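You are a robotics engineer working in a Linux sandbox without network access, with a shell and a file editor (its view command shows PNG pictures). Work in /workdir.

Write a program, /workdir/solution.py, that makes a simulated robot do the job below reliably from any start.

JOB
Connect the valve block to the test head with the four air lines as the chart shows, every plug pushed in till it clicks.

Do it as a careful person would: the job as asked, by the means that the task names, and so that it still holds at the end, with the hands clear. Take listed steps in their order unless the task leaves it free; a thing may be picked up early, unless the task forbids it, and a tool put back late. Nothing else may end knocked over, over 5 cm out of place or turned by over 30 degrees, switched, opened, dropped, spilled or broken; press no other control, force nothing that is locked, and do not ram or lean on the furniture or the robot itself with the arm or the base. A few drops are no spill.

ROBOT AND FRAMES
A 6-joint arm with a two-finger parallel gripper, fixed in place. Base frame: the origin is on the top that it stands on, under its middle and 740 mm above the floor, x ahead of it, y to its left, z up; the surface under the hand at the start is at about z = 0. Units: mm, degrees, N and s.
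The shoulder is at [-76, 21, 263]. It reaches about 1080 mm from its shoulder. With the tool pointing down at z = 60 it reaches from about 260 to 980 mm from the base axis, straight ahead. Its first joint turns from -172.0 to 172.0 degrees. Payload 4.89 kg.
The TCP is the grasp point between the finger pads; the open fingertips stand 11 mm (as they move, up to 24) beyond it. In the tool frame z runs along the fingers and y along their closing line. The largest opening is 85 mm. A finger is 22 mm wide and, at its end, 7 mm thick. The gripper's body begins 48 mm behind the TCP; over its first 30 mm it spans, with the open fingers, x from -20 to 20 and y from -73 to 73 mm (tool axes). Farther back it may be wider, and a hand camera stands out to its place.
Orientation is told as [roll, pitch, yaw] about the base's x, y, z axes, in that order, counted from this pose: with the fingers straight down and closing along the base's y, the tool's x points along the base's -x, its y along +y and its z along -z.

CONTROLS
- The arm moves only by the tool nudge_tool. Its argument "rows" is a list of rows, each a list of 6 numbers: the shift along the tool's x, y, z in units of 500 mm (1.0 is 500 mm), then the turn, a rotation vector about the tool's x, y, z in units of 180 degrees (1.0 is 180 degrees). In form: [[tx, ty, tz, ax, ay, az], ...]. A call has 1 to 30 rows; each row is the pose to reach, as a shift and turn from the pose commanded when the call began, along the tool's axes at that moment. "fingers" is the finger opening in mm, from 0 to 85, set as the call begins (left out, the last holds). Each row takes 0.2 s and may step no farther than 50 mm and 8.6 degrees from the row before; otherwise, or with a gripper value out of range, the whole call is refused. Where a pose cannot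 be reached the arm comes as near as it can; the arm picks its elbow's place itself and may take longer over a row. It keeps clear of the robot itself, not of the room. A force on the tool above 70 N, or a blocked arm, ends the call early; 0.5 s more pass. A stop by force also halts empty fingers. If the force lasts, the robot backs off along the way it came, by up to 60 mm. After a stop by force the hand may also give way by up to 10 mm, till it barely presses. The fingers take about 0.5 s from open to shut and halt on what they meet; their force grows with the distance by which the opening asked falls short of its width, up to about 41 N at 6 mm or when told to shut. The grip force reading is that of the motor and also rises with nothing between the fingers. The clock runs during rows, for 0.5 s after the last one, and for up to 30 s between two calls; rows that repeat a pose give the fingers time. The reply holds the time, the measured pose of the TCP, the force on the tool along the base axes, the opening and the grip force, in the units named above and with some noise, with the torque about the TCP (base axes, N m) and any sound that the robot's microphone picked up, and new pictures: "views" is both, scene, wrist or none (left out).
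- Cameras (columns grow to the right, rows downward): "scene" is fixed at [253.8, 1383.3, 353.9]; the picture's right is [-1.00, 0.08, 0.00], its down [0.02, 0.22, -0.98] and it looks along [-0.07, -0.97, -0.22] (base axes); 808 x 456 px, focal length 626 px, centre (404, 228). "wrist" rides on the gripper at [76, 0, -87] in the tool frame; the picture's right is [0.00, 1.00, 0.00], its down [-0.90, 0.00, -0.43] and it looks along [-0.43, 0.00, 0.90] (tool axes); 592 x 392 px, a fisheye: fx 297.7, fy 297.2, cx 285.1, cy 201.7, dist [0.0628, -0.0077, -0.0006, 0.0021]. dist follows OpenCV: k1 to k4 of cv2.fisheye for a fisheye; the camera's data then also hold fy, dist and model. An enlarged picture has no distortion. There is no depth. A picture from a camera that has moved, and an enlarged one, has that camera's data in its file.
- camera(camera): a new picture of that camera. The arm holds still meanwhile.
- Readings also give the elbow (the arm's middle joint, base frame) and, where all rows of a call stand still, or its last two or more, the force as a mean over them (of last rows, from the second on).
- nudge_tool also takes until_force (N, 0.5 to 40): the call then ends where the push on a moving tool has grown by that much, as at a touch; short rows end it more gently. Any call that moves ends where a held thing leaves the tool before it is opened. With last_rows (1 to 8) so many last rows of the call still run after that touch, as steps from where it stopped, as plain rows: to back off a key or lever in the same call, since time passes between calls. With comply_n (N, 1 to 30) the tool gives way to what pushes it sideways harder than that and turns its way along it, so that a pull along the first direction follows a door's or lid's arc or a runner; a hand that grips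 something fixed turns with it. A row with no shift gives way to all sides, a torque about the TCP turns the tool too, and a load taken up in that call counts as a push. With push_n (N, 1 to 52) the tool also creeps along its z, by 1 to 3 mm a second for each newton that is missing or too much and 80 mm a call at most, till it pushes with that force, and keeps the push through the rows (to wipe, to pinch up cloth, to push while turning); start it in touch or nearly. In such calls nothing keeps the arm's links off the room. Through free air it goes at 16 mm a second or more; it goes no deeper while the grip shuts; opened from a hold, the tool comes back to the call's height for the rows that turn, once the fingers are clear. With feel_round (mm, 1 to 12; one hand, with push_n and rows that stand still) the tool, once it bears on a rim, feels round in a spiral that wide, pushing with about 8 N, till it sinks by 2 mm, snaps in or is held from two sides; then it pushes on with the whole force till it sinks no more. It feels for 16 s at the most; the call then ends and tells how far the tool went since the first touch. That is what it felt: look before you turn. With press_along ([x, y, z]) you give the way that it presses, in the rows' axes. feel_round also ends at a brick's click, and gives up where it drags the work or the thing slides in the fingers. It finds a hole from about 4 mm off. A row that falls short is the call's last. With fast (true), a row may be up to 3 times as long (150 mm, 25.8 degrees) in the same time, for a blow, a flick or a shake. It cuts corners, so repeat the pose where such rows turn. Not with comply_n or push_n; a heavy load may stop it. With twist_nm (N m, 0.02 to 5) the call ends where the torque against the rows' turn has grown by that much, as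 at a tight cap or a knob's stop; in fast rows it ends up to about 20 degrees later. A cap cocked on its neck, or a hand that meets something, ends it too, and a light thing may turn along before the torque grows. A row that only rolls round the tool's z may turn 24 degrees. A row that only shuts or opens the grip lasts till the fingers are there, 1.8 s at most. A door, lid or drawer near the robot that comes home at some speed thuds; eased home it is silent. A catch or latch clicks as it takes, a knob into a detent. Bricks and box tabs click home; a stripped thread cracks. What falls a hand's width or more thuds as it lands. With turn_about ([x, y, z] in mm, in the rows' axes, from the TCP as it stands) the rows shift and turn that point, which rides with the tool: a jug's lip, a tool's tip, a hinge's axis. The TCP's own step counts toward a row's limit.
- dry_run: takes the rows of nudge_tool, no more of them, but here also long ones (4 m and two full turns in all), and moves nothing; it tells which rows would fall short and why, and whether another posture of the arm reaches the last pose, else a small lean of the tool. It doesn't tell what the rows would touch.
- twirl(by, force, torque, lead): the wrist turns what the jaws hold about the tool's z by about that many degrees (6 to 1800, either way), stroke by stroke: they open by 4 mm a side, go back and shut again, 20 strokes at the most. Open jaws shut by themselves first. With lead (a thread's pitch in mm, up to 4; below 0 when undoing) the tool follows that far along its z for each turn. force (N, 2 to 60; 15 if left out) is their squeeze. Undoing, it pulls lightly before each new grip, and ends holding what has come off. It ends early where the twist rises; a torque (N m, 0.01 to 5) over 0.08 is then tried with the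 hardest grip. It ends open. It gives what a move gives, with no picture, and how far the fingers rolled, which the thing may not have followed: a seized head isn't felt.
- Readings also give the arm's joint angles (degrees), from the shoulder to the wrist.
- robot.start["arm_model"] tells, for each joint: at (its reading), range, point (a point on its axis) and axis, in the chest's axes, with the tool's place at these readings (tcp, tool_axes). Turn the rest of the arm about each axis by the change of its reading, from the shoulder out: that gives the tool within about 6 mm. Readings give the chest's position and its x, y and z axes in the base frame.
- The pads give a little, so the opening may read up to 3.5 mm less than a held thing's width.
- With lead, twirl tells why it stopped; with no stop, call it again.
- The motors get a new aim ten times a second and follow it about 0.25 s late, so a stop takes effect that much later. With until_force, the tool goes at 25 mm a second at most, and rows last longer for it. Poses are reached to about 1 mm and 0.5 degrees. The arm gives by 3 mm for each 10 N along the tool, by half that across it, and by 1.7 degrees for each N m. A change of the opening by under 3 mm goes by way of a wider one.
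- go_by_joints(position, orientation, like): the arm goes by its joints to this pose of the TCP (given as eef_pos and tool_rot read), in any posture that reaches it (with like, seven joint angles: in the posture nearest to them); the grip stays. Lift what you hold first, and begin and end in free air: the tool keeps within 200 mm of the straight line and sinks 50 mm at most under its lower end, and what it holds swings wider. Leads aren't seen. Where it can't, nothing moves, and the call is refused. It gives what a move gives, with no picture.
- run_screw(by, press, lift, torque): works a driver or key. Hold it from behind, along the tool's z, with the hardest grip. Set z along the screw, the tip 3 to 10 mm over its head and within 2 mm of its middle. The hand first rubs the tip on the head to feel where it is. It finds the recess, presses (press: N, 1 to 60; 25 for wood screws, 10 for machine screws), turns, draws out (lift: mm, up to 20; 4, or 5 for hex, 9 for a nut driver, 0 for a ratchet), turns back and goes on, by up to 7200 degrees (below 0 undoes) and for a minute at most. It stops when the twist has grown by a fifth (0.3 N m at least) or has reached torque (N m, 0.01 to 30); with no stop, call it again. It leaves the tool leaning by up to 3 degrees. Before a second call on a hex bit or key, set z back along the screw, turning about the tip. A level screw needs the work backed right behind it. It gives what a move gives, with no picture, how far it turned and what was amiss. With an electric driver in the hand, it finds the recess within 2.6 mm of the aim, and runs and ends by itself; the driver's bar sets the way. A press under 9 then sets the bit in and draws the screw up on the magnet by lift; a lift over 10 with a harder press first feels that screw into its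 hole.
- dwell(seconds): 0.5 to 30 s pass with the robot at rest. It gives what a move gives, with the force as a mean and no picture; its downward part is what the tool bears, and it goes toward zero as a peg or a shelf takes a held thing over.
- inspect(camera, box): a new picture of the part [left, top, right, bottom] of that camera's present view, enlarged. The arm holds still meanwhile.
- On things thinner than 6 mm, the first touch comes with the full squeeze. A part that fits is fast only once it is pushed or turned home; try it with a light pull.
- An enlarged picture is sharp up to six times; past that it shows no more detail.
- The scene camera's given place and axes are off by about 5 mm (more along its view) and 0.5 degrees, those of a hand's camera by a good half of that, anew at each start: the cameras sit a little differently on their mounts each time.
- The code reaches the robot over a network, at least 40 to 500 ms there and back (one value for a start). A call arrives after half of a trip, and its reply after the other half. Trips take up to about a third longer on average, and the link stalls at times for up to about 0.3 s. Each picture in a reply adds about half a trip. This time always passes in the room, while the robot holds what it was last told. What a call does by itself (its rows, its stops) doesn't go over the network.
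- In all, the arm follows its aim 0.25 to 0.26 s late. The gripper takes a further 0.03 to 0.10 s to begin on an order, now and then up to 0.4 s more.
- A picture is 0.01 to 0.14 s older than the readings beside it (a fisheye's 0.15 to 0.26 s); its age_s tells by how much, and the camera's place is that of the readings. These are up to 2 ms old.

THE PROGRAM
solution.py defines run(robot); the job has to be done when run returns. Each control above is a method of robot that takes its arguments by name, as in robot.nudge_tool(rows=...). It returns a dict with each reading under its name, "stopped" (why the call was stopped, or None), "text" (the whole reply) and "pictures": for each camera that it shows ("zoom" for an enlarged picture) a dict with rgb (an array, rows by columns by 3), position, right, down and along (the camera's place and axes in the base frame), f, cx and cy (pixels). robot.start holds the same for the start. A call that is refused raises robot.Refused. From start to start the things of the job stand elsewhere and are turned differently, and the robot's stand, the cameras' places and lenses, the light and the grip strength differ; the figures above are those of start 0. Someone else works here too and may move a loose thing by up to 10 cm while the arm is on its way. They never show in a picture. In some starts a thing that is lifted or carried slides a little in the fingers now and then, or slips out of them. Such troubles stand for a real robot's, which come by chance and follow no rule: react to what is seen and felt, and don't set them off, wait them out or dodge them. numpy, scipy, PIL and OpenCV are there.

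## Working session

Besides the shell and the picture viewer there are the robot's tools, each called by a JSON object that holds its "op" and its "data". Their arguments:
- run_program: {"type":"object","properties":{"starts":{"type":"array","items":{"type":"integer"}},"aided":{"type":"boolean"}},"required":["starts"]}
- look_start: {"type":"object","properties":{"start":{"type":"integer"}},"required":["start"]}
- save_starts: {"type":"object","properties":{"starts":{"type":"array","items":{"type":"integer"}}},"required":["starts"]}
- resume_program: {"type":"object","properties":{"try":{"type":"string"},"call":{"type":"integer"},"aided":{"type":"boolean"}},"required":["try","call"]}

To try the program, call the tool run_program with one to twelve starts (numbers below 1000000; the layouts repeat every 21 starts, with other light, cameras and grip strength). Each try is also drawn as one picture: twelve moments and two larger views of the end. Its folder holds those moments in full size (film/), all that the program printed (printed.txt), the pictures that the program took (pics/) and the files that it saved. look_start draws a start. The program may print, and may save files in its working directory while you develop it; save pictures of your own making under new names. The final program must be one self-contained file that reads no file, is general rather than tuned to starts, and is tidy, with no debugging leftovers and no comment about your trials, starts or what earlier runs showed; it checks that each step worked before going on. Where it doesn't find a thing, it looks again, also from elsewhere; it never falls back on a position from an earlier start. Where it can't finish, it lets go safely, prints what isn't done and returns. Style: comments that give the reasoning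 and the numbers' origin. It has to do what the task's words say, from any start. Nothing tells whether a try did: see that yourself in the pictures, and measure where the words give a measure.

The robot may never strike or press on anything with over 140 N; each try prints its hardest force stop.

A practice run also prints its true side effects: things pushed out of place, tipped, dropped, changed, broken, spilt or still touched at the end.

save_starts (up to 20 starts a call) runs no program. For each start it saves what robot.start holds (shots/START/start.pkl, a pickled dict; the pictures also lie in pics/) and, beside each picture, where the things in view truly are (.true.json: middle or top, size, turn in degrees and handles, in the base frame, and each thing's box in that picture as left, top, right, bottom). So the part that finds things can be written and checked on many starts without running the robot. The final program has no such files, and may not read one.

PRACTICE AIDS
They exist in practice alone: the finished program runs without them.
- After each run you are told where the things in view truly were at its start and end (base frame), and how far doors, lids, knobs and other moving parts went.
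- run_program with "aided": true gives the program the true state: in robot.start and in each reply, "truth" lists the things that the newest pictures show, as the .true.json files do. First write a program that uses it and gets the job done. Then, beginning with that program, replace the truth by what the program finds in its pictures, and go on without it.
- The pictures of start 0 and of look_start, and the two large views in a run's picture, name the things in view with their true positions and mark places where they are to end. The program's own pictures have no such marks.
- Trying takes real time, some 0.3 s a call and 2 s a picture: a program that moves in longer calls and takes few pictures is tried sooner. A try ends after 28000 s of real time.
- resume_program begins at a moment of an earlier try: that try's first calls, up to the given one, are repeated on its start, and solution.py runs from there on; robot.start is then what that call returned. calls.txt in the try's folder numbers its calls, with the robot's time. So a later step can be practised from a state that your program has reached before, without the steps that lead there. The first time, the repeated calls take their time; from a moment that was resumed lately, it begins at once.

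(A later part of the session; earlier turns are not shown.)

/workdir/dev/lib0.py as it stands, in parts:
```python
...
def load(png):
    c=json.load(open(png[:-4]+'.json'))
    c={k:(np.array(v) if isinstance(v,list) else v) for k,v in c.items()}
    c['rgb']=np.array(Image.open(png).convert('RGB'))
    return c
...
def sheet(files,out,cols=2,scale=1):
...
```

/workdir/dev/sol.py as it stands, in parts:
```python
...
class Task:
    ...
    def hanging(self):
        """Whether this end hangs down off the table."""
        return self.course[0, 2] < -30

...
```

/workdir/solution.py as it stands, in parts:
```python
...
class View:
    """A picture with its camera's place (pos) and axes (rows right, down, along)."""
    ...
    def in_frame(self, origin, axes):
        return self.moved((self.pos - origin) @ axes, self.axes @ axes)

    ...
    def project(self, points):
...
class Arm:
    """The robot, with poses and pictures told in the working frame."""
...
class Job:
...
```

```bash
cd /workdir; cat src/p1*.py src/p2*.py
```

```text
"""Connect a valve block to a test head with four air lines, as a chart shows.

The ports are found and then measured from near by, the chart is read, and one
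plug after the other is looked for, picked up, measured in the fingers and
pushed in till it clicks.  A plug that can't be gripped where it lies is first
brought into the open by its hose.

Units are mm, degrees and N.  Once the ports are known, all places are in the
bench frame: origin on the table under the leftmost port, x to the right along
the ports, y into the ports, z up.
"""
import dataclasses
import functools
import itertools

import cv2
import numpy as np
from scipy import ndimage
from scipy.optimize import least_squares, linear_sum_assignment
from scipy.sparse import coo_matrix
from scipy.sparse.csgraph import connected_components, dijkstra
from scipy.spatial import cKDTree
from scipy.spatial.transform import Rotation

X, Y, Z = np.eye(3)
TOOL_DOWN = np.diag([-1.0, 1.0, -1.0])  # the tool's axes at orientation [0, 0, 0]


class Trouble(Exception):
    """A step that can't be done; the text says which."""


def unit(v):
    v = np.asarray(v, float)
    return v / np.maximum(np.linalg.norm(v, axis=-1, keepdims=True), 1e-9)


def norm(v):
    return np.linalg.norm(v, axis=-1)


def wrap(angle):
    return (angle + 180.0) % 360.0 - 180.0


def turn(axis, angle):
    return Rotation.from_rotvec(np.asarray(axis) * angle, degrees=True).as_matrix()


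def turn_between(a, b):
    """The rotation vector (degrees, in a's axes) that takes orientation a to b."""
    return Rotation.from_matrix(a.T @ b).as_rotvec(degrees=True)


def direction(heading, pitch=0.0):
    h, p = np.radians(heading), np.radians(pitch)
    return np.array([np.cos(h) * np.cos(p), np.sin(h) * np.cos(p), np.sin(p)])


def heading_of(v):
    return np.degrees(np.arctan2(v[1], v[0]))


def pitch_of(v):
    return np.degrees(np.arctan2(v[2], np.hypot(v[0], v[1])))


def hand(heading, lean=0.0, roll=0.0):
    """Tool axes with the camera behind, looking toward `heading`; the fingers
    point `lean` degrees ahead of straight down."""
    angles = [heading, -lean, roll]
    return Rotation.from_euler("ZYX", angles, degrees=True).as_matrix() @ TOOL_DOWN


def hand_angles(R):
    heading, lean, roll = Rotation.from_matrix(R @ TOOL_DOWN).as_euler("ZYX", degrees=True)
    return np.array([heading, -lean, roll])


def spaced(poses, step, angle):
    """The same path with no step longer than `step` mm or `angle` degrees."""
    path = [poses[0]]
    for k, (p1, R1) in enumerate(poses[1:], 2):
        p0, R0 = path[-1]
        w = turn_between(R0, R1)
        n = int(np.ceil(max(norm(p1 - p0) / step, norm(w) / angle) - 1e-3))
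        n = max(n, int(k == len(poses) and len(path) == 1))
        path += [(p0 + (p1 - p0) * i / n, R0 @ turn(w, i / n)) for i in range(1, n + 1)]
    return path


# ---------------------------------------------------------------- pictures

class View:
    """A picture with its camera's place (pos) and axes (rows right, down, along)."""

    def __init__(self, picture):
        self.rgb = np.asarray(picture["rgb"])
        self.pos = np.array(picture["position"], float)
        self.axes = np.array([picture[k] for k in ("right", "down", "along")], float)
        self.f = np.array([picture["f"], picture.get("fy", picture["f"])], float)
        self.centre = np.array([picture["cx"], picture["cy"]], float) - 0.5
        self.dist = picture["dist"] if picture.get("model") == "fisheye" else None
        self.size = np.array(self.rgb.shape[1::-1])

    def moved(self, pos, axes):
        other = object.__new__(View)
        other.__dict__.update(self.__dict__, pos=pos, axes=axes)
        return other

    def corrected(self, error):
        """With the mounting error (shift, rotation vector; camera axes) taken out."""
        return self.moved(self.pos + error[:3] @ self.axes, turn(error[3:], 1).T @ self.axes)

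    def in_frame(self, origin, axes):
        return self.moved((self.pos - origin) @ axes, self.axes @ axes)

    def _stretch(self, t):
        k, t2 = self.dist, t * t
        return 1 + t2 * (k[0] + t2 * (k[1] + t2 * (k[2] + t2 * k[3])))

    def project(self, points):
        q = (np.asarray(points, float) - self.pos) @ self.axes.T
        if self.dist is None:
            scale = 1 / np.maximum(q[..., 2], 1e-3)
        else:
            r = np.hypot(q[..., 0], q[..., 1]) + 1e-9
            t = np.arctan2(r, q[..., 2])
            scale = t * self._stretch(np.minimum(t, 1.4)) / r
        return self.centre + self.f * q[..., :2] * scale[..., None]

    def rays(self, pixels):
        m = (np.asarray(pixels, float) - self.centre) / self.f
        if self.dist is None:
            return unit(np.concatenate([m, np.ones_like(m[..., :1])], -1)) @ self.axes
        r = norm(m)[..., None] + 1e-9
        t = r
        for _ in range(10):
            t = r / self._stretch(t)
        return np.concatenate([m / r * np.sin(t), np.cos(t)], -1) @ self.axes

    def on_plane(self, pixels, offset, normal=Z):
        d = self.rays(pixels)
        return self.pos + d * ((offset - self.pos @ normal) / (d @ normal))[..., None]

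    def inside(self, pixels, margin=0):
        return np.all((pixels >= margin) & (pixels <= self.size - 1 - margin), -1)

    def pixel_size(self, points):
        """The width (mm) that one pixel covers at these points."""
        return norm(np.asarray(points) - self.pos) / self.f[0]

    def patch(self, middle, across, up, half, step):
        """The picture's content on a plane, squared up; also each pixel's offsets."""
        a, b = np.meshgrid(np.arange(-half[0], half[0] + 1e-6, step),
                           -np.arange(-half[1], half[1] + 1e-6, step))
        uv = self.project(middle + a[..., None] * across + b[..., None] * up)
        uv = uv.astype(np.float32)
        image = cv2.remap(self.rgb, uv[..., 0], uv[..., 1], cv2.INTER_CUBIC)
        return image.astype(np.float32), a, b


def sample(image, pixels, order=1):
    coords = [pixels[..., 1].ravel(), pixels[..., 0].ravel()]
    values = ndimage.map_coordinates(image, coords, order=order, mode="nearest")
    return values.reshape(pixels.shape[:-1])


# ---------------------------------------------------------------- the arm

class Kinematics:
    """Joint angles for a tool pose, in closed form, from the robot's own arm model.

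    It keeps to the arm's usual posture: elbow up, wrist outward.
    """

    def __init__(self, start):
        model = start["arm_model"]
        at = np.array(model["point"], float) + start["chest position"]
        axis = np.array(model["axis"], float)
        tcp = np.array(model["tcp"], float) + start["chest position"]

        def flat(v):
            return norm(v - axis[1] * (v @ axis[1]))

        self.shoulder = np.array([at[0, 0], at[0, 1], at[1, 2]])
        self.upper, self.fore = flat(at[3] - at[1]), flat(at[4] - at[3])
        self.tool = (tcp - at[5]) @ axis[6]
        wrist = tcp - self.tool * axis[6]
        self.offset = (wrist - self.shoulder) @ axis[1]
        self.link = (at[5] - wrist) @ axis[5]
        self.limits = np.array(model["range"], float)
        self.chain = list(zip(at, axis, model["at"]))
        self.first_pose = tcp, np.array(model["tool_axes"], float).T

    def pose_at(self, joints):
        """The tool's pose at these joint readings."""
        p, R = self.first_pose
        for (point, axis, first), angle in zip(self.chain[::-1], joints[::-1]):
            moved = turn(axis, angle - first)
            p, R = point + moved @ (p - point), moved @ R
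        return p, R

    def solve(self, p, R):
        """The seven joint readings and points along the wrist's housings, or None."""
        wrist = p - self.tool * R[:, 2]
        d = wrist - self.shoulder
        r = np.hypot(d[0], d[1])
        if r < self.offset + 30:
            return None
        q1 = np.arctan2(d[1], d[0]) - np.arcsin(self.offset / r)
        out = np.array([np.cos(q1), np.sin(q1), 0.0])
        left = np.array([-out[1], out[0], 0.0])
        link = unit(np.cross(left, R[:, 2]))
        d = d + self.link * link
        span = np.hypot(d @ out, d[2])
        bend = (span ** 2 - self.upper ** 2 - self.fore ** 2) / (2 * self.upper * self.fore)
        if abs(bend) > 1:
            return None
        q4 = np.arccos(bend)
        q2 = np.arctan2(d @ out, d[2]) - np.arctan2(self.fore * np.sin(q4), self.upper + self.fore * bend)
        q5 = q2 + q4 - np.arctan2(link[2], -link @ out)
        q6 = np.arccos(np.clip(R[:, 2] @ left, -1, 1))
        q7 = np.arctan2(np.cross(link, R[:, 0]) @ R[:, 2], link @ R[:, 0])
        q = np.degrees([q1, q2, 0.0, q4, q5, q6, q7])
        middle = self.limits.mean(1)
        joint = wrist + self.link * link
        elbow = self.shoulder + self.upper * (np.sin(q2) * out + np.cos(q2) * Z)
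        end = joint - self.offset * left
        points = [wrist, joint, joint - 0.5 * self.offset * left, end, 0.7 * end + 0.3 * elbow]
        return middle + wrap(q - middle), np.array(points)


class Arm:
    """The robot, with poses and pictures told in the working frame."""

    def __init__(self, robot):
        self.robot = robot
        self.kinematics = Kinematics(robot.start)
        self.origin, self.axes = np.zeros(3), np.eye(3)
        self.camera_error = np.zeros(6)
        self.heard = []
        self.take(robot.start)
        self.picture = robot.start["pictures"]["wrist"]
        self.mount = View(self.picture).in_frame(self.p, self.R)  # the hand's camera in the tool's axes

    def take(self, reply):
        self.reply = reply
        base = Rotation.from_euler("xyz", reply["tool_rot"], degrees=True).as_matrix()
        self.p = (np.array(reply["eef_pos"]) - self.origin) @ self.axes
        self.R = self.axes.T @ base @ TOOL_DOWN
        self.force = np.array(reply.get("mean force", reply["ft_force"])) @ self.axes
        self.gap = reply["finger_gap"]
        self.joints = np.array(reply["joint angles"])
        self.stopped = reply["stopped"] or next((key for key in reply if "out of reach" in key), None)
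        if reply.get("heard"):
            self.heard.append(str(reply["heard"]))

    @property
    def pose(self):
        return self.p, self.R

    def set_frame(self, origin, axes):
        self.origin, self.axes = origin, axes
        self.take(dict(self.reply, heard=None))

    def to_base(self, p):
        return self.origin + np.asarray(p) @ self.axes.T

    def from_base(self, p):
        return (np.asarray(p) - self.origin) @ self.axes

    def solve(self, p, R):
        """Joint angles and wrist points of a pose that is clear of all joint stops."""
        found = self.kinematics.solve(self.to_base(p), self.axes @ R)
        if found is None:
            return None
        q, points = found
        # Margins: the model is good to about a degree; a straight elbow or
        # wrist makes the tool's motion jerky.
        margin = np.array([5, 5, 0, 6, 4, 5, 4])
        low, high = self.kinematics.limits.T
        if np.any(q < low + margin) or np.any(q > high - margin) or q[3] < 18 or not 20 < abs(q[5]) < 160:
            return None
        if q[3] > np.interp(q[4], (50, 90, 110), (128, 146, 158)):  # the hand would meet the upper arm
            return None
        return q, self.from_base(points)

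    def unfold(self):
        """Bring an arm that is in any other posture into the usual one.  It is stretched,
        which lifts the hand over the stand's post, stood upright, and only then swung round."""
        usual = self.kinematics.solve(self.to_base(self.p), self.axes @ self.R)
        if usual is not None and np.abs(usual[0] - self.joints).max() < 10:
            return
        first, lean, last = self.joints[0], np.clip(self.joints[1], -60, 60), self.joints[5:]
        for goal in ([first, lean, 0, 20, 100, *last], [first, 0, 0, 20, 100, *last],
                     [0, 0, 0, 20, 100, 90, 0], [0, 0, 0, 90, 90, 90, 0]):
            # In steps of 25 degrees the tool stays near enough to a straight line for the robot.
            for joints in np.linspace(self.joints, goal, int(np.abs(goal - self.joints).max() / 25) + 2)[1:]:
                p, R = self.kinematics.pose_at(joints)
                angles = Rotation.from_matrix(R @ TOOL_DOWN).as_euler("xyz", degrees=True).tolist()
                self.take(self.robot.go_by_joints(position=p.tolist(), orientation=angles, like=joints.tolist()))

    def joints_allow(self, poses):
        """Whether all poses are in reach without a joint running over its stop."""
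        last = None
        for pose in poses:
            found = self.solve(*pose)
            if found is None or (last is not None and np.abs(found[0] - last).max() > 90):
                return False
            last = found[0]
        return True

    def robot_allows(self, poses):
        """The robot's own check, which also knows where the arm would meet itself."""
        picks = np.unique(np.linspace(0, len(poses) - 1, 30).round().astype(int))
        reply = self.robot.dry_run(rows=self.rows([poses[k] for k in picks]))
        return "would fall short" not in reply["text"]

    def rows(self, poses):
        """The poses as the robot takes them.  A turn runs on past 180 degrees without a jump."""
        rows, last = [], np.zeros(3)
        for p, R in poses:
            w = turn_between(self.R, R)
            last = min(w, w - 360 * unit(w), key=lambda option: norm(option - last))
            rows.append([*((p - self.p) @ self.R / 500), *(last / 180)])
        return np.array(rows).tolist()

    def follow(self, poses, step=45.0, angle=8.0, hold=0, views="none", **options):
        """Go through the poses; False if the robot ended the motion early.  The rows are
        reckoned from the measured pose, so each call makes good what the last one missed."""
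        path = spaced([self.pose, *poses], step, angle)[1:]
        path += path[-1:] * hold
        while path:
            # A call starts from the pose reached, which may be a little off the path.
            path = spaced([self.pose, path[0]], 49.0, 8.5)[1:] + path[1:]
            count = next((k for k, (_, R) in enumerate(path[:30]) if norm(turn_between(self.R, R)) > 165), 30)
            part, path = path[:count], path[count:]
            self.take(self.robot.nudge_tool(rows=self.rows(part), views="none" if path else views, **options))
            if self.stopped:
                return False
        return True

    def go(self, p=None, R=None, **options):
        return self.follow([(self.p if p is None else p, self.R if R is None else R)], **options)

    def feel(self, poses, force, step):
        """Go through the poses till something pushes back this hard; False if it does.
        A jolt of the arm itself can set that stop off too, so the motion is taken up
        again for as long as it gains ground and nothing presses."""
        path = spaced([self.pose, *poses], step, 8.0)[1:]
        for attempt in range(5):
            before, load = self.p, self.force
            if self.follow(path, step, until_force=force):
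                return True
            if (attempt and norm(self.p - before) < 0.3 * step) or norm(self.force - load) > 0.6 * force:
                break
            off = [norm(p - self.p) + norm(turn_between(self.R, R)) for p, R in path]
            path = path[min(np.argmin(off) + 1, len(path) - 1):]
        return False

    def route(self, start, end, height, bulge=0.0, spin=None):
        """Poses from start to end by way of this height, round the robot's base.  The
        hand turns by `spin`, or else the way that keeps the last joint off its stop."""
        (p0, R0), (p1, R1) = start, end
        axis = self.from_base(self.kinematics.shoulder) * (1, 1, 0)
        a0 = hand_angles(R0)
        change = wrap(hand_angles(R1) - a0)
        ends = [self.kinematics.solve(self.to_base(p), self.axes @ R) for p, R in (start, end)]
        if spin is None and all(e is not None for e in ends):
            dq = ends[1][0] - ends[0][0]
            spin = dq[0] - dq[6]
        change[0] += 360 * np.round(((spin or 0) - change[0]) / 360)
        r0, r1 = norm((p0 - axis)[:2]), norm((p1 - axis)[:2])
        b0, swing = heading_of(p0 - axis), wrap(heading_of(p1 - axis) - heading_of(p0 - axis))
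        z0, z1 = max(p0[2], height), max(p1[2], height)
        n = int(max((norm(p1 - p0) + 2 * bulge) / 40, norm(change) / 7.5)) + 1
        across = [(axis + (r0 + (r1 - r0) * t + bulge * np.sin(np.pi * t)) * direction(b0 + swing * t)
                   + (z0 + (z1 - z0) * t) * Z, hand(*(a0 + change * t))) for t in np.linspace(0, 1, n + 1)]
        return spaced([start, *across, end], 45.0, 8.0)

    def camera_pose(self, place, heading, lean):
        """The tool pose that puts the hand's camera at this place."""
        R = hand(heading, lean)
        return np.asarray(place, float) - R @ self.mount.pos, R

    def raw_view(self, picture):
        """A fresh picture of the hand's camera in the base frame.  The camera's place is
        taken from the tool's, as its own reading is off from that by a mm or two."""
        view = View(picture)
        return view.moved(self.to_base(self.p + self.R @ self.mount.pos), view.axes)

    def rectified(self, view):
        """A raw view in the working frame, without the camera's mounting error."""
        return view.corrected(self.camera_error).in_frame(self.origin, self.axes)

    def view(self, picture):
        return self.rectified(self.raw_view(picture))

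    def look(self, poses=(), **options):
        """Go through the poses and take a picture.  The fisheye's pictures are up to
        0.26 s old and the arm settles late, hence two rows at rest."""
        if not self.follow(list(poses) or [self.pose], hold=2, views="wrist", **options):
            self.go(hold=2, views="wrist")
        self.picture = self.reply["pictures"]["wrist"]
        return self.view(self.picture)

    def zoom(self, camera, picture, pixels, margin, least):
        """An enlarged picture of the part of `picture` that holds these pixels."""
        size = np.array(picture["rgb"].shape[1::-1])
        low, high = pixels.min(0) - margin, pixels.max(0) + margin
        half = np.minimum(np.maximum(high - low, least), size) / 2
        middle = np.clip((low + high) / 2, half, size - half)
        box = [int(round(v)) for v in (*(middle - half), *(middle + half))]
        return self.robot.inspect(camera=camera, box=box)["pictures"]["zoom"]


# ---------------------------------------------------------------- keeping clear

# The fixed hardware as boxes (x, y and z from .. to), measured from pictures.
BLOCKS = np.array([
    [-42, 162, -2, 60, 0, 6], [188, 392, -2, 60, 0, 6],            # foot plates
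    [-22, 142, 0, 55, 0, 76], [-60, -22, 18, 38, 32, 50],          # valve block, silencer
    [-15, 135, 13, 58, 76, 99], [-15, 135, 31, 58, 99, 116],       # valves with their buttons, coils
    [208, 375, 0, 58, 0, 76], [224, 358, 7, 53, 76, 94],           # head block, plates
    [266, 316, 8, 52, 94, 138], [247, 348, 4, 56, 136, 161],       # swivel, arm
    [346, 422, 10, 52, 132, 164], [279, 305, 17, 44, 161, 177]], float)  # jaws, knob
# The robot's own stand, in its base frame: plate, foot, first joint, post.
STAND = np.array([[-140, 145, -210, 110, 65, 100], [-100, 110, -150, 80, 0, 65],
                  [-20, 140, -80, 80, 100, 330], [-135, -65, -190, -120, 0, 1500]], float)
TABLE_FRONT, TABLE_LEFT, TABLE_RIGHT = -258.0, -430.0, 760.0
TABLE = np.array([[TABLE_LEFT - 20, TABLE_RIGHT + 40, TABLE_FRONT - 4, 500, -90, 0]])  # with its apron
WRIST_RADII = np.array([52, 55, 65, 80, 80])  # of the housings, from the hand to the forearm
TIP, HALF_PAD = 24.0, 11.0  # the shut fingers' reach beyond the TCP, and half their width


def box_distance(points, boxes):
    """Each point's distance from the nearest box; below 0 inside one."""
    sides, p = boxes.T[:, :, None].astype(np.float32), points.reshape(-1, 3).T[:, None].astype(np.float32, order="C")
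    out = np.maximum(sides[::2] - p, p - sides[1::2])
    d = np.sqrt((np.maximum(out, 0) ** 2).sum(0)) + np.minimum(out.max(0), 0)
    return d.min(0).reshape(points.shape[:-1])


def hand_boxes(gap):
    """The hand in its own axes, at this opening; the first six are the tapered fingers."""
    g = gap / 2
    tip = np.interp(gap, [0, 14, 30, 60, 85], [24, 24, 23.2, 19, 12])
    return np.array([
        [-11, 11, g, g + 7, tip - 7, tip], [-11, 11, -g - 7, -g, tip - 7, tip],
        [-11, 11, g, g + 10, tip - 15, tip - 7], [-11, 11, -g - 10, -g, tip - 15, tip - 7],
        [-11, 11, g, g + 14.5, -22, tip - 15], [-11, 11, -g - 14.5, -g, -22, tip - 15],
        [-15, 15, -g - 33, g + 33, -35, -22], [-18, 18, -g / 2 - 49, g / 2 + 49, -52, -35],  # linkage
        [-20, 20, -g / 5 - 65, g / 5 + 65, -78, -52],
        [-32, 32, -45, 45, -100, -78], [-38, 38, -38, 38, -200, -100],         # body
        [-56, -30, -18, 18, -129, -84], [30, 100, -13, 13, -123, -85]], float)  # socket, camera


@functools.lru_cache(None)
def hand_points(gap):
    """Points along the edges of the hand's boxes."""
    points = []
    for box in hand_boxes(gap):
        ticks = [np.linspace(a, b, int((b - a) / 18) + 2) for a, b in box.reshape(3, 2)]
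        grid = np.stack(np.meshgrid(*ticks), -1).reshape(-1, 3)
        points.append(grid[((grid == box[::2]) | (grid == box[1::2])).sum(1) >= 2])
    return np.concatenate(points)


def from_edge(places):
    """How far places are inside the table's open edges."""
    x, y = places[..., 0], places[..., 1]
    return np.minimum(y - TABLE_FRONT, np.minimum(x - TABLE_LEFT, TABLE_RIGHT - x))


def over_table(p, R, gap):
    """The hand's distance from the table."""
    return box_distance(p + hand_points(round(gap)) @ R.T, TABLE).min()


class Room:
    """What the arm has to keep clear of, and ways round it."""

    def __init__(self, arm):
        self.arm = arm
        self.chart = None  # (origin, axes, box), once it is found
        self.lines = {}  # for each colour balls (x, y, z, radius) along the line, as last seen
        self.margin = 50.0  # until the blocks are measured from near by

    def distance(self, points):
        """From the fixed things, the table apart."""
        d = np.minimum(box_distance(points, BLOCKS), box_distance(self.arm.to_base(points), STAND))
        if self.chart is not None:
            origin, axes, box = self.chart
            d = np.minimum(d, box_distance((points - origin) @ axes, box))
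        return d

    def clearance(self, p, R, gap):
        """The least distance of hand and wrist from the fixed things; -inf out of reach."""
        found = self.arm.solve(p, R)
        if found is None:
            return -np.inf
        wrist = np.minimum(self.distance(found[1]), found[1][:, 2]) - WRIST_RADII
        return min(self.distance(p + hand_points(round(gap)) @ R.T).min(), wrist.min())

    def balls(self, but=None):
        return np.concatenate([np.zeros((0, 4))] + [b for colour, b in self.lines.items() if colour != but])

    def passable(self, path, gap, carrying=None):
        """Whether the hand keeps its margin from everything along the path, or near
        the path's ends at least as far as it is there.  `carrying` is the colour of a
        line in the hand and points on it, in the hand's axes."""
        if not self.arm.joints_allow(path[1:]):
            return False
        colour, load = carrying or (None, None)
        balls = self.balls(but=colour)

        def room_at(p, R):
            near = balls[norm(balls[:, :3] - p) < 200]
            d = np.min(box_distance((near[:, :3] - p) @ R, hand_boxes(gap)) - near[:, 3],
                       initial=min(self.clearance(p, R, gap), over_table(p, R, gap)))
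            return d if load is None else min(d, self.distance(p + load @ R.T).min())

        path = spaced(path, 20.0, 8.0)
        ends = [(p, room_at(p, R) - 2) for p, R in (path[0], path[-1])]
        for p, R in path[1:]:
            needed = min([self.margin] + [d + 0.1 * max(norm(p - end) - 40, 0) for end, d in ends if d > -np.inf])
            if room_at(p, R) < needed:
                return False
        return True

    def ways(self, start, end, gap, spin=None, carrying=None):
        """Clear paths between two poses, the lowest and most direct first."""
        lowest = min(start[0][2], end[0][2])
        for bulge, height in itertools.product((0, 90, 180), [0] + [h for h in (125, 170, 230, 320) if h > lowest]):
            path = self.arm.route(start, end, height, bulge, spin)
            if self.passable(path, gap, carrying):
                yield path[1:]

    def way_to(self, pose, gap):
        """A clear path of the empty hand from where it is to this pose, or None."""
        if self.clearance(*pose, gap) < 3:
            return None
        for path in itertools.islice(self.ways(self.arm.pose, pose, max(gap, self.arm.gap)), 6):
            if self.arm.robot_allows(path):
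                return path
        return None

    def look_from(self, places, target, headings, gap=85):
        """Take a picture of `target` from the first of these camera places that the
        hand can get to; None if there is none."""
        for place, heading in itertools.product(places, headings):
            way = np.asarray(target, float) - place
            # The fingers cover the picture from 10 degrees beyond its middle, which is
            # itself 25 degrees beyond their direction: aim the fingers 20 degrees short.
            lean = np.degrees(np.arctan2(way @ direction(heading), -way[2])) - 20
            pose = self.arm.camera_pose(place, heading, lean)
            clear = min(self.clearance(*pose, gap), over_table(*pose, gap)) > self.margin
            path = self.way_to(pose, gap) if clear else None
            if path is not None:
                return self.arm.look(path, fingers=gap)
        return None

    def around(self, place, reach=160):
        """This camera place, and then others near it for when it is out of reach."""
        out = unit((place - self.arm.from_base(self.arm.kinematics.shoulder)) * (1, 1, 0))
        shifts = [a * out + b * Z for a in (0, 0.3, -0.3, 0.6, -0.6, 1, -1) for b in (0, -0.3, -0.6)]
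        return [place + reach * s for s in sorted(shifts, key=norm)]
```

```bash
cd /workdir; cat src/p*.py dev/x_v2.py dev/x_hang.py > solution.py; python -c "import ast;ast.parse(open('solution.py').read())"; cat dev/x_v2.py
```

```text
import pickle, time
LOG = []
_Job = dict(vars(Job))
_take = Arm.take


def P(v):
    return "(" + " ".join(f"{a:.0f}" for a in v) + ")"


def take(self, reply):
    _take(self, reply)
    for key in reply:
        if "leant" in key:
            print("     !!! t", round(reply["t"]), key, P(self.p), P(hand_angles(self.R)))
    self.calls = getattr(self, "calls", 0) + 1
    if getattr(self, "verbose", None) is not None:
        self.verbose.append((self.p, self.R, self.force, self.gap, reply.get("heard"), self.stopped))
    elif reply.get("heard") or self.stopped:
        print("     t", round(reply["t"]), "heard", reply.get("heard"), "stop", str(self.stopped)[:60], "F", P(self.force), "at", P(self.p), "gap", self.gap)


Arm.take = take


def survey(self):
    _Job["survey"](self)
    LOG.append(dict(kind="survey", t=self.arm.reply["t"], seated=set(self.seated), lines={c: (l.points, [(p.middle, p.axis) for p in l.plugs]) for c, l in self.lines.items()}))
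    pickle.dump(LOG, open("log.pkl", "wb"))


def connect(self, task):
    LOG.append(dict(kind="connect", colour=task.line.colour, port=task.port, course=task.course))
    t = self.arm.reply["t"]
    r = _Job["connect"](self, task)
    LOG[-1]["result"] = r
    if r is not None or self.arm.reply["t"] > t:
        print(f"  t{t:.0f} connect", task.line.colour, task.port, P(task.plug.middle), round(heading_of(task.plug.axis)), "->", r)
    return r


def tow(self, task):
    t = self.arm.reply["t"]
    r = _Job["tow"](self, task)
    print(f"  t{t:.0f} tow", task.line.colour, task.port, P(task.course[0]), "seen" if task.plug else "unseen", "->", r)
    return r


def dev_tow(self, task, tow):
    LOG.append(dict(kind="tow", colour=task.line.colour, course=task.course, at=tow.thing.middle, shift=tow.shift, spin=tow.spin, after=tow.after, tied=task.tied))
    print("     by", P(tow.thing.middle), "w", tow.width, "shift", P(tow.shift[:2]), tow.spin, "lift", round(tow.lift), round(tow.height), "score", round(tow.score), not tow.partial)


def grip(self, picks, width):
    seen = []
    def each():
        for p in picks:
            seen.append(p)
            yield p
    r = _Job["grip"](self, each(), width)
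    if not r:
        print("     at", P(self.arm.p), end="")
        print("     grip ->", r, len(seen), [(round(hand_angles(p.grip[1])[1]), round(p.room, 1), p.opening) for p in seen[-1:]])
    self.last_pick = r
    return r


def holds(self, width):
    r = _Job["holds"](self, width)
    if not r:
        print("     gap", self.arm.gap, "for", width)
    return r


def look_closely(self, *a):
    r = _Job["look_closely"](self, *a)
    if r is None:
        print("     close look failed", a[0], P(a[1].middle), "t", round(self.arm.reply["t"]))
    return r


def tip_in_hand(self, colour, plug, port):
    r = _Job["tip_in_hand"](self, colour, plug, port)
    self.slip = None if r is None else (self.arm.R @ (r - plug.middle - STEM_END * plug.axis)).round(1)[1:].tolist()
    if r is None:
        print("     no plug seen in hand t", round(self.arm.reply["t"]))
    return r


def push_in(self, port, tip, R):
    arm = self.arm
    arm.verbose = []
    r = _Job["push_in"](self, port, tip, R)
    log, arm.verbose = arm.verbose, None
    out = [f"[{' '.join(f'{a:.1f}' for a in p + Rr @ tip - PORTS[port])} F{-F[1]:.0f}{' ' + str(h) if h else ''}]" for p, Rr, F, g, h, st in log if (p + Rr @ tip)[1] > -2 or st or h]
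    print("     lean", round(hand_angles(self.last_pick.grip[1])[1]), "room", round(self.last_pick.room, 1), "slip", self.slip, *out)
    return r


def tasks(self):
    r = _Job["tasks"](self)
    LOG.append(dict(kind="costs", costs=[(t.line.colour, t.port, round(c)) for c, t in self.dev_costs]))
    return r


for f in (tasks, survey, connect, tow, dev_tow, grip, holds, look_closely, tip_in_hand, push_in):
    setattr(Job, f.__name__, f)
MOST_STEPS = 40
_print = print


def print(*a, **k):
    with open("dev.txt", "a") as f:
        _print(*a, **k, file=f)
    if str(a[0]).startswith(("all ", "not done", "stopped", "a step")) or "come out" in str(a[0]):
        _print(*a, **k)


_run = run


def run(robot):
    _prepare = Job.prepare
    def prepare(self):
        _prepare(self)
        print("bench", self.arm.origin.round(1), heading_of(self.arm.axes[:, 0]).round(2), self.arm.camera_error.round(2), {c[0]: tuple(map(int, p)) for c, p in self.wiring.items()})
        LOG.append(dict(kind="bench", origin=self.arm.origin, axes=self.arm.axes, err=self.arm.camera_error, chart=self.room.chart, wiring=self.wiring, start={k: v for k, v in robot.start.items() if k != "pictures"}))
    Job.prepare = prepare
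    try:
        _run(robot)
    finally:
        pickle.dump(LOG, open("log.pkl", "wb"))
```

{"op": "run_program", "data": {"starts": [257,265,263,266,269,271]}}

```text
start 257: the program ran to its end; ended at 870 s after 466 calls; force stops 0; side effects: none; picture: runs/054_start257/film.png
truly, at the start (base frame, mm): blue air line middle [414.0, 246.0, 4.0]; blue air plug middle [690.0, 266.0, 7.0], turned 91.0 degrees; blue air plug middle [138.0, 226.0, 7.0], turned 93.0 degrees; yellow air line middle [427.0, 338.0, 4.0]; yellow air plug middle [685.0, 411.0, 7.0], turned 118.0 degrees; yellow air plug middle [152.0, 324.0, 7.0], turned 89.0 degrees; green air line middle [574.0, 301.0, 4.0]; green air plug middle [851.0, 289.0, 7.0], turned 83.0 degrees; green air plug middle [298.0, 318.0, 7.0], turned -95.0 degrees; red air line middle [495.0, 340.0, 5.0]; red air plug middle [770.0, 324.0, 7.0], turned -93.0 degrees; red air plug middle [219.0, 356.0, 7.0], turned 89.0 degrees
truly, at the end (base frame, mm): blue air line middle [473.0, 353.0, 18.0]; blue air plug middle [708.0, 342.0, 7.0], turned 76.0 degrees; blue air plug middle [365.0, 197.0, 40.0], turned 12.0 degrees; yellow air line middle [558.0, 304.0, 31.0]; yellow air plug middle [634.0, 196.0, 40.0], turned -138.0 degrees; yellow air plug middle [445.0, 196.0, 40.0], turned -180.0 degrees; green air line middle [472.0, 322.0, 18.0]; green air plug middle [596.0, 196.0, 40.0], turned 178.0 degrees; green air plug middle [325.0, 196.0, 40.0], turned 118.0 degrees; red air line middle [460.0, 324.0, 27.0]; red air plug middle [555.0, 196.0, 40.0], turned -1.0 degrees; red air plug middle [405.0, 196.0, 40.0], turned 8.0 degrees
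-256 <r3 of 1: ok> -249 -207 <y4 of 3: ok> -251 -217 -209 -220 <b0 of 7: FAIL>

start 265: the program ran to its end; ended at 823 s after 430 calls; force stops 2, the hardest at 93 N; side effects: none; picture: runs/054_start265/film.png
truly, at the start (base frame, mm): blue air line middle [620.0, 353.0, 4.0]; blue air plug middle [896.0, 371.0, 7.0], turned 91.0 degrees; blue air plug middle [345.0, 335.0, 7.0], turned 92.0 degrees; yellow air line middle [410.0, 396.0, 4.0]; yellow air plug middle [686.0, 412.0, 7.0], turned -79.0 degrees; yellow air plug middle [134.0, 381.0, 7.0], turned 91.0 degrees; green air line middle [523.0, 312.0, 4.0]; green air plug middle [799.0, 329.0, 7.0], turned 85.0 degrees; green air plug middle [247.0, 296.0, 7.0], turned 90.0 degrees; red air line middle [579.0, 429.0, 4.0]; red air plug middle [855.0, 447.0, 7.0], turned 91.0 degrees; red air plug middle [303.0, 412.0, 7.0], turned -86.0 degrees
truly, at the end (base frame, mm): blue air line middle [514.0, 370.0, 17.0]; blue air plug middle [674.0, 246.0, 40.0], turned -173.0 degrees; blue air plug middle [365.0, 246.0, 40.0], turned 165.0 degrees; yellow air line middle [585.0, 367.0, 37.0]; yellow air plug middle [635.0, 249.0, 40.0], turned 0.0 degrees; yellow air plug middle [445.0, 248.0, 40.0], turned 178.0 degrees; green air line middle [695.0, 335.0, 15.0]; green air plug middle [595.0, 246.0, 40.0], turned 170.0 degrees; green air plug middle [806.0, 156.0, 7.0], turned -161.0 degrees; red air line middle [521.0, 348.0, 31.0]; red air plug middle [554.0, 249.0, 39.0], turned -5.0 degrees; red air plug middle [405.0, 246.0, 40.0], turned -1.0 degrees
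-264 11 <r5 of 1: ok> -256 <y4 of 3: ok> -256! -249 -205 <g7 of 7: ok>

start 263: the program ran to its end; ended at 525 s after 269 calls; force stops 0; side effects: al red line is still touched; picture: runs/054_start263/film.png
truly, at the start (base frame, mm): blue air line middle [472.0, 314.0, 4.0]; blue air plug middle [748.0, 307.0, 7.0], turned 85.0 degrees; blue air plug middle [195.0, 322.0, 7.0], turned 87.0 degrees; yellow air line middle [345.0, 448.0, 4.0]; yellow air plug middle [622.0, 448.0, 7.0], turned -82.0 degrees; yellow air plug middle [69.0, 449.0, 7.0], turned 88.0 degrees; green air line middle [449.0, 262.0, 4.0]; green air plug middle [724.0, 239.0, 7.0], turned 77.0 degrees; green air plug middle [173.0, 287.0, 7.0], turned 82.0 degrees; red air line middle [454.0, 421.0, 4.0]; red air plug middle [730.0, 426.0, 7.0], turned 88.0 degrees; red air plug middle [177.0, 417.0, 7.0], turned -88.0 degrees
truly, at the end (base frame, mm): blue air line middle [468.0, 314.0, 4.0]; blue air plug middle [745.0, 306.0, 7.0], turned 87.0 degrees; blue air plug middle [192.0, 322.0, 7.0], turned 85.0 degrees; yellow air line middle [397.0, 353.0, 23.0]; yellow air plug middle [534.0, 246.0, 40.0], turned -30.0 degrees; yellow air plug middle [345.0, 246.0, 40.0], turned 179.0 degrees; green air line middle [449.0, 262.0, 4.0]; green air plug middle [724.0, 239.0, 7.0], turned 77.0 degrees; green air plug middle [173.0, 287.0, 7.0], turned 82.0 degrees; red air line middle [336.0, 380.0, 70.0]; red air plug middle [423.0, 531.0, -40.0], turned 24.0 degrees; red air plug middle [305.0, 246.0, 39.0], turned 4.0 degrees
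-240 <y4 of 1: ok> -254 -272 -192 -181 <r3 of 3: FAIL>

start 266: the program ran to its end; ended at 1188 s after 551 calls; force stops 0; side effects: al blue line is still touched; picture: runs/054_start266/film.png
truly, at the start (base frame, mm): blue air line middle [315.0, -526.0, 4.0]; blue air plug middle [270.0, -799.0, 7.0], turned 173.0 degrees; blue air plug middle [395.0, -263.0, 7.0], turned 155.0 degrees; yellow air line middle [494.0, -396.0, 4.0]; yellow air plug middle [495.0, -672.0, 7.0], turned -172.0 degrees; yellow air plug middle [494.0, -119.0, 7.0], turned -2.0 degrees; green air line middle [370.0, -526.0, 5.0]; green air plug middle [388.0, -802.0, 7.0], turned -179.0 degrees; green air plug middle [314.0, -258.0, 8.0], turned 36.0 degrees; red air line middle [439.0, -491.0, 4.0]; red air plug middle [448.0, -767.0, 7.0], turned -1.0 degrees; red air plug middle [430.0, -214.0, 7.0], turned -177.0 degrees; air line chart middle [44.0, -855.0, 133.0], turned 114.0 degrees
truly, at the end (base frame, mm): blue air line middle [317.0, -696.0, 107.0]; blue air plug middle [297.0, -626.0, 40.0], turned 85.0 degrees; blue air plug middle [295.0, -587.0, 20.0], turned -177.0 degrees; yellow air line middle [407.0, -504.0, 26.0]; yellow air plug middle [296.0, -584.0, 40.0], turned -101.0 degrees; yellow air plug middle [296.0, -395.0, 40.0], turned -90.0 degrees; green air line middle [426.0, -410.0, 18.0]; green air plug middle [296.0, -545.0, 40.0], turned -91.0 degrees; green air plug middle [296.0, -275.0, 40.0], turned 84.0 degrees; red air line middle [436.0, -424.0, 23.0]; red air plug middle [296.0, -505.0, 40.0], turned -98.0 degrees; red air plug middle [296.0, -355.0, 40.0], turned -89.0 degrees; air line chart middle [44.0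, -855.0, 133.0], turned 114.0 degrees
-257 <y4 of 1: ok> -223 <y4 of 3: ok> -245 5 -215 -207 <b6 of 7: FAIL>

start 269: the program ran to its end; ended at 2136 s after 1003 calls; force stops 0; side effects: al yellow line a on the floor; al yellow line b on the floor; picture: runs/054_start269/film.png
truly, at the start (base frame, mm): blue air line middle [520.0, 344.0, 4.0]; blue air plug middle [795.0, 338.0, 7.0], turned 93.0 degrees; blue air plug middle [246.0, 337.0, 7.0], turned 96.0 degrees; yellow air line middle [676.0, 357.0, 27.0]; yellow air plug middle [925.0, 444.0, 7.0], turned -86.0 degrees; yellow air plug middle [496.0, 176.0, 74.0], turned -162.0 degrees; green air line middle [515.0, 282.0, 4.0]; green air plug middle [791.0, 271.0, 7.0], turned 80.0 degrees; green air plug middle [239.0, 293.0, 7.0], turned 84.0 degrees; red air line middle [468.0, 307.0, 35.0]; red air plug middle [370.0, 243.0, 13.0], turned 130.0 degrees; red air plug middle [300.0, 403.0, 8.0], turned -110.0 degrees
truly, at the end (base frame, mm): blue air line middle [495.0, 360.0, 23.0]; blue air plug middle [674.0, 246.0, 40.0], turned 0.0 degrees; blue air plug middle [365.0, 246.0, 39.0], turned 38.0 degrees; green air line middle [458.0, 377.0, 20.0]; green air plug middle [595.0, 246.0, 40.0], turned -44.0 degrees; green air plug middle [325.0, 246.0, 40.0], turned -178.0 degrees; red air line middle [455.0, 371.0, 25.0]; red air plug middle [555.0, 246.0, 40.0], turned 0.0 degrees; red air plug middle [404.0, 246.0, 39.0], turned 15.0 degrees
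-257 7 <r3 of 1: ok> -260 -231 -240 <b0 of 3: ok>

start 271: the program ran to its end; ended at 540 s after 275 calls; force stops 0; side effects: none; picture: runs/054_start271/film.png
truly, at the start (base frame, mm): blue air line middle [430.0, -480.0, 4.0]; blue air plug middle [456.0, -755.0, 7.0], turned 1.0 degrees; blue air plug middle [377.0, -211.0, 7.0], turned 16.0 degrees; yellow air line middle [332.0, -383.0, 31.0]; yellow air plug middle [209.0, -580.0, 129.0], turned -64.0 degrees; yellow air plug middle [356.0, -122.0, 7.0], turned -178.0 degrees; green air line middle [364.0, -469.0, 7.0]; green air plug middle [409.0, -742.0, 7.0], turned 8.0 degrees; green air plug middle [326.0, -195.0, 7.0], turned -175.0 degrees; red air line middle [453.0, -356.0, 4.0]; red air plug middle [508.0, -626.0, 7.0], turned 10.0 degrees; red air plug middle [392.0, -87.0, 7.0], turned 0.0 degrees; air line chart middle [93.0, -817.0, 133.0], turned 117.0 degrees
truly, at the end (base frame, mm): blue air line middle [444.0, -480.0, 4.0]; blue air plug middle [456.0, -756.0, 7.0], turned -9.0 degrees; blue air plug middle [418.0, -206.0, 7.0], turned 6.0 degrees; yellow air line middle [455.0, -556.0, 45.0]; yellow air plug middle [296.0, -536.0, 40.0], turned -92.0 degrees; yellow air plug middle [610.0, -490.0, -83.0], turned -161.0 degrees; green air line middle [368.0, -370.0, 18.0]; green air plug middle [291.0, -625.0, 12.0], turned -59.0 degrees; green air plug middle [401.0, -98.0, 8.0], turned 173.0 degrees; red air line middle [436.0, -369.0, 20.0]; red air plug middle [296.0, -455.0, 40.0], turned -108.0 degrees; red air plug middle [296.0, -305.0, 40.0], turned -89.0 degrees; air line chart middle [93.0, -817.0, 133.0], turned 117.0 degrees
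-243 -262 -253 -192 <y4 of 3: FAIL>
```

```bash
cd /workdir; for s in 257 263 271; do echo == $s; grep -v "^     lean" runs/054_start$s/dev.txt | cut -c1-200 | tail -32; done; cat dev/show.py
```

```text
== 257
     by (15 -245 9) w 7.0 shift (63 108) -90 lift 100 190 score -104 True
the yellow line has been moved to free its plug
  t330 tow yellow 4 (-17 -402 -249) unseen -> True
     by (11 -255 2) w 7.0 shift (-22 123) -120 lift 100 150 score 0 True
the yellow line has been moved to free its plug
  t388 tow yellow 4 (-24 -340 -207) unseen -> True
the yellow plug has clicked into the head's first port
  t439 connect yellow 4 (-120 88 7) 115 -> True
the green plug has clicked into the head's fourth port
  t481 connect green 7 (375 -133 7) -6 -> True
the green plug has clicked into valve port 3
  t525 connect green 2 (-69 -112 7) 162 -> True
the blue plug has clicked into the head's third port
  t562 connect blue 6 (535 -41 7) 3 -> True
     by (300 -273 -19) w 7.0 shift (-138 116) -120 lift 100 160 score -32 True
     at (235 -278 71)     grip -> None 0 []
     by (309 -246 8) w 7.0 shift (90 156) -90 lift 100 190 score -38 True
the blue line has been moved to free its plug
  t645 tow blue 0 (284 -401 -251) unseen -> True
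     by (332 -254 7) w 7.0 shift (22 123) -60 lift 100 180 score -10 True
     t 741 heard None stop stopped in row 6: the force on the tool changed by as much a F (-1 7 -3) at (325 -257 119) gap 5.3
the blue line has been moved to free its plug
  t704 tow blue 0 (189 -360 -217) unseen -> True
     by (334 -252 18) w 7.0 shift (-14 79) -60 lift 100 180 score -25 True
     t 788 heard None stop stopped in row 6: the force on the tool changed by as much a F (-2 8 -3) at (326 -252 117) gap 5.3
the blue line has been moved to free its plug
  t764 tow blue 0 (176 -330 -209) unseen -> True
     by (347 -243 32) w 7.0 shift (-90 156) -30 lift 100 200 score 24 True
     at (411 -241 119)     grip -> None 0 []
     by (323 -258 3) w 7.0 shift (-125 217) -120 lift 100 170 score -7 True
the blue line has been moved to free its plug
  t815 tow blue 0 (193 -319 -220) unseen -> True
== 263
bench [574.8 235.8   0. ] -179.85 [ 0.74  1.47 -1.64 -0.17  0.01  0.2 ] {'r': (3, 5), 'g': (2, 7), 'y': (1, 4), 'b': (0, 6)}
the yellow plug has clicked into valve port 2
  t28 connect yellow 1 (-45 -213 7) 180 -> True
     by (14 -287 -34) w 7.0 shift (31 177) -120 lift 100 160 score -47 True
the yellow line has been moved to free its plug
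  t116 tow yellow 4 (-4 -418 -240) unseen -> True
the yellow plug has clicked into the head's first port
  t175 connect yellow 4 (-270 -126 8) 150 -> True
the red plug has clicked into the head's second port
  t221 connect red 5 (395 -182 7) 0 -> True
     by (267 -274 -16) w 7.0 shift (90 156) -90 lift 100 170 score -25 True
the red line has been moved to free its plug
  t307 tow red 3 (246 -397 -254) unseen -> True
     by (292 -238 9) w 7.0 shift (-22 123) -60 lift 100 200 score -6 True
the red line has been moved to free its plug
  t368 tow red 3 (203 -280 -272) unseen -> True
     by (275 -213 52) w 7.0 shift (22 123) -30 lift 100 200 score 20 True
the red line has been moved to free its plug
  t422 tow red 3 (219 -373 -192) unseen -> True
     by (260 -248 15) w 7.0 shift (31 177) -30 lift 100 180 score 8 True
the red line has been moved to free its plug
  t484 tow red 3 (143 -420 -181) unseen -> True
== 271
bench [ 284.9 -575.     0. ] 90.03 [-0.76 -0.35 -5.58  0.1  -0.31  0.06] {'r': (3, 5), 'g': (2, 7), 'y': (1, 4), 'b': (0, 6)}
the yellow plug has clicked into valve port 2
  t46 connect yellow 1 (-4 74 128) 124 -> True
     by (263 -121 12) w 7.0 shift (45 0) -60 lift 35 22 score 7 True
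the green line has been moved to free its plug
  t82 tow green 7 (388 -42 7) seen -> True
the red plug has clicked into valve port 4
  t123 connect red 3 (-49 -223 7) -166 -> True
     by (490 -125 4) w 7.0 shift (23 -39) 0 lift 35 22 score 36 True
the red line has been moved to free its plug
  t162 tow red 5 (533 -100 7) seen -> True
the red plug has clicked into the head's second port
  t216 connect red 5 (560 -159 7) 13 -> True
     by (104 -270 -9) w 7.0 shift (90 156) 90 lift 100 170 score -50 True
the yellow line has been moved to free its plug
  t328 tow yellow 4 (155 -389 -243) unseen -> True
     by (67 -246 7) w 7.0 shift (-90 156) 90 lift 100 200 score -22 True
the yellow line has been moved to free its plug
  t387 tow yellow 4 (50 -375 -262) unseen -> True
     by (-1 -221 19) w 7.0 shift (-31 177) 90 lift 100 180 score -3 True
the yellow line has been moved to free its plug
  t448 tow yellow 4 (74 -359 -253) unseen -> True
     by (-11 -224 23) w 7.0 shift (-31 177) 30 lift 100 200 score -1 True
the yellow line has been moved to free its plug
  t497 tow yellow 4 (139 -381 -192) unseen -> True
import sys,pickle,numpy as np,cv2
from lib0 import sheet
RGB=dict(red=(230,0,0),yellow=(200,170,0),green=(0,150,0),blue=(0,60,255))
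def top(p): return (int((p[0]+380)*.38),int((100-p[1])*.38))
ims=[]
for f in sys.argv[1:]:
    log=pickle.load(open(f'runs/{f}/log.pkl','rb')); im=None
    for e in log:
        if e['kind']=='survey':
            im=np.full((165,375,3),255,np.uint8); ims.append(im); im[-1]=0; im[:,-1]=0
            for a,b in ((-22,142),(208,375)): cv2.rectangle(im,top((a,0)),top((b,58)),(150,150,150))
            cv2.line(im,top((-430,-258)),top((700,-258)),(0,0,0))
            for c,(pts,plugs) in e['lines'].items():
                for p in pts: cv2.circle(im,top(p),0,RGB[c],-1)
                for m,a in plugs: cv2.line(im,top(m-13*a),top(m+13*a),RGB[c],3); cv2.line(im,top(m),top(m+26*a),(0,0,0),1)
            cv2.putText(im,f"{f.split('start')[1]} t{e['t']:.0f}",(3,14),0,.45,(0,0,0))
        elif e['kind']=='connect' and e.get('result') is not None:
            cv2.circle(im,top(e['course'][0]),10,(0,0,0) if e['result'] else (255,0,255),1)
        elif e['kind']=='tow':
            cv2.arrowedLine(im,top(e['at']),top(e['at']+e['shift']),(0,0,0),1)
            cv2.polylines(im,[np.array([top(a) for a in e['after']])],False,(255,0,255),1); cv2.circle(im,top(e['after'][0]),4,RGB[e['colour']],1)
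    while len(ims)%4: ims.append(np.full((165,375,3),230,np.uint8))
sheet(ims,'dev/a.png',4)
```

```bash
cd /workdir; cat > dev/x_film.py <<'EOF'


_feel = Arm.feel
SHOTS = []


def shot(arm):
    pic = arm.robot.camera(camera="scene")["pictures"]["scene"]
    v = View(pic).in_frame(arm.origin, arm.axes)
    c = v.project(np.array([arm.p[0], -200, 20.0]))
    M = np.float32([[1, 0, 170 - c[0]], [0, 1, 150 - c[1]]])
    SHOTS.append(cv2.warpAffine(v.rgb, M, (340, 320)))
    pickle.dump(SHOTS, open("shots.pkl", "wb"))


def feel(self, poses, force, step):
    if step == 20.0 and len(poses) > 2 and getattr(self, "film", False):
        shot(self)
        for part in (poses[:1], poses[1:-1], poses[-1:]):
            r = _feel(self, part, force, step)
            shot(self)
            if not r:
                while len(SHOTS) % 4:
                    SHOTS.append(SHOTS[-1] * 0)
                return False
        return True
    return _feel(self, poses, force, step)


Arm.feel = feel
_tow2 = Job.tow


def tow(self, task):
    self.arm.film = task.hanging()
    return _tow2(self, task)


Job.tow = tow
WHEN = (1, 3)
EOF
cat src/p*.py dev/x_v2.py dev/x_hang.py dev/x_film.py > solution.py
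```

```text
(no output)
```

{"op": "run_program", "data": {"starts": [263,257]}}

```text
start 263: the program ran to its end; ended at 431 s after 251 calls; force stops 0; side effects: none; picture: runs/055_start263/film.png
truly, at the start (base frame, mm): blue air line middle [472.0, 314.0, 4.0]; blue air plug middle [748.0, 307.0, 7.0], turned 85.0 degrees; blue air plug middle [195.0, 322.0, 7.0], turned 87.0 degrees; yellow air line middle [345.0, 448.0, 4.0]; yellow air plug middle [622.0, 448.0, 7.0], turned -82.0 degrees; yellow air plug middle [69.0, 449.0, 7.0], turned 88.0 degrees; green air line middle [449.0, 262.0, 4.0]; green air plug middle [724.0, 239.0, 7.0], turned 77.0 degrees; green air plug middle [173.0, 287.0, 7.0], turned 82.0 degrees; red air line middle [454.0, 421.0, 4.0]; red air plug middle [730.0, 426.0, 7.0], turned 88.0 degrees; red air plug middle [177.0, 417.0, 7.0], turned -88.0 degrees
truly, at the end (base frame, mm): blue air line middle [468.0, 310.0, 4.0]; blue air plug middle [744.0, 295.0, 7.0], turned 88.0 degrees; blue air plug middle [192.0, 322.0, 7.0], turned 86.0 degrees; yellow air line middle [402.0, 353.0, 20.0]; yellow air plug middle [534.0, 246.0, 40.0], turned -24.0 degrees; yellow air plug middle [345.0, 246.0, 40.0], turned 178.0 degrees; green air line middle [449.0, 262.0, 4.0]; green air plug middle [724.0, 238.0, 7.0], turned -84.0 degrees; green air plug middle [173.0, 287.0, 7.0], turned 77.0 degrees; red air line middle [455.0, 394.0, 17.0]; red air plug middle [702.0, 362.0, 7.0], turned -114.0 degrees; red air plug middle [305.0, 246.0, 40.0], turned 1.0 degrees
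-240 <y4 of 1: ok> -274 3 <r3 of 3: ok>

start 257: the program ran to its end; ended at 529 s after 290 calls; force stops 0; side effects: none; picture: runs/055_start257/film.png
truly, at the start (base frame, mm): blue air line middle [414.0, 246.0, 4.0]; blue air plug middle [690.0, 266.0, 7.0], turned 91.0 degrees; blue air plug middle [138.0, 226.0, 7.0], turned 93.0 degrees; yellow air line middle [427.0, 338.0, 4.0]; yellow air plug middle [685.0, 411.0, 7.0], turned 118.0 degrees; yellow air plug middle [152.0, 324.0, 7.0], turned 89.0 degrees; green air line middle [574.0, 301.0, 4.0]; green air plug middle [851.0, 289.0, 7.0], turned 83.0 degrees; green air plug middle [298.0, 318.0, 7.0], turned -95.0 degrees; red air line middle [495.0, 340.0, 5.0]; red air plug middle [770.0, 324.0, 7.0], turned -93.0 degrees; red air plug middle [219.0, 356.0, 7.0], turned 89.0 degrees
truly, at the end (base frame, mm): blue air line middle [414.0, 246.0, 4.0]; blue air plug middle [690.0, 266.0, 7.0], turned 75.0 degrees; blue air plug middle [138.0, 226.0, 7.0], turned 93.0 degrees; yellow air line middle [655.0, 340.0, 19.0]; yellow air plug middle [635.0, 196.0, 40.0], turned -174.0 degrees; yellow air plug middle [840.0, 339.0, 7.0], turned 72.0 degrees; green air line middle [574.0, 295.0, 4.0]; green air plug middle [850.0, 285.0, 7.0], turned 86.0 degrees; green air plug middle [298.0, 318.0, 7.0], turned 73.0 degrees; red air line middle [467.0, 317.0, 27.0]; red air plug middle [555.0, 196.0, 39.0], turned 176.0 degrees; red air plug middle [405.0, 196.0, 39.0], turned 12.0 degrees; air line chart middle [889.0, -29.0, 133.0], turned -161.0 degrees
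-249 <r3 of 1: ok> -240 -289 -184 <y4 of 3: ok>
```

```bash
cd /workdir; cat > dev/shots.py <<'EOF'
import sys,pickle,numpy as np,cv2
from lib0 import sheet
ims=[]
for f in sys.argv[1:]:
    ims+=pickle.load(open(f'runs/{f}/shots.pkl','rb'))
sheet(ims,'dev/a.png',4)
EOF
python dev/shots.py 055_start257; grep "by (" runs/055_start257/dev.txt; grep "by (" runs/055_start263/dev.txt
```

```text
     by (-145 -123 7) w 14.0 shift (40 69) 0 lift 35 22 score 36 True
     by (268 -242 10) w 7.0 shift (-31 177) -120 lift 100 200 score 7 True
     by (8 -297 -52) w 7.0 shift (43 246) -120 lift 100 130 score -56 True
     by (9 -273 -13) w 7.0 shift (138 116) -120 lift 100 170 score -66 True
     by (79 -223 9) w 7.0 shift (-62 108) 90 lift 100 180 score -68 True
     by (48 -251 5) w 7.0 shift (22 123) -90 lift 100 130 score 19 True
     by (12 -284 -30) w 7.0 shift (31 177) -120 lift 100 160 score -20 True
     by (272 -276 -18) w 7.0 shift (-125 217) -120 lift 100 170 score -17 True
     by (-42 -49 12) w 14.0 shift (-61 -51) 0 lift 35 22 score 34 True
```

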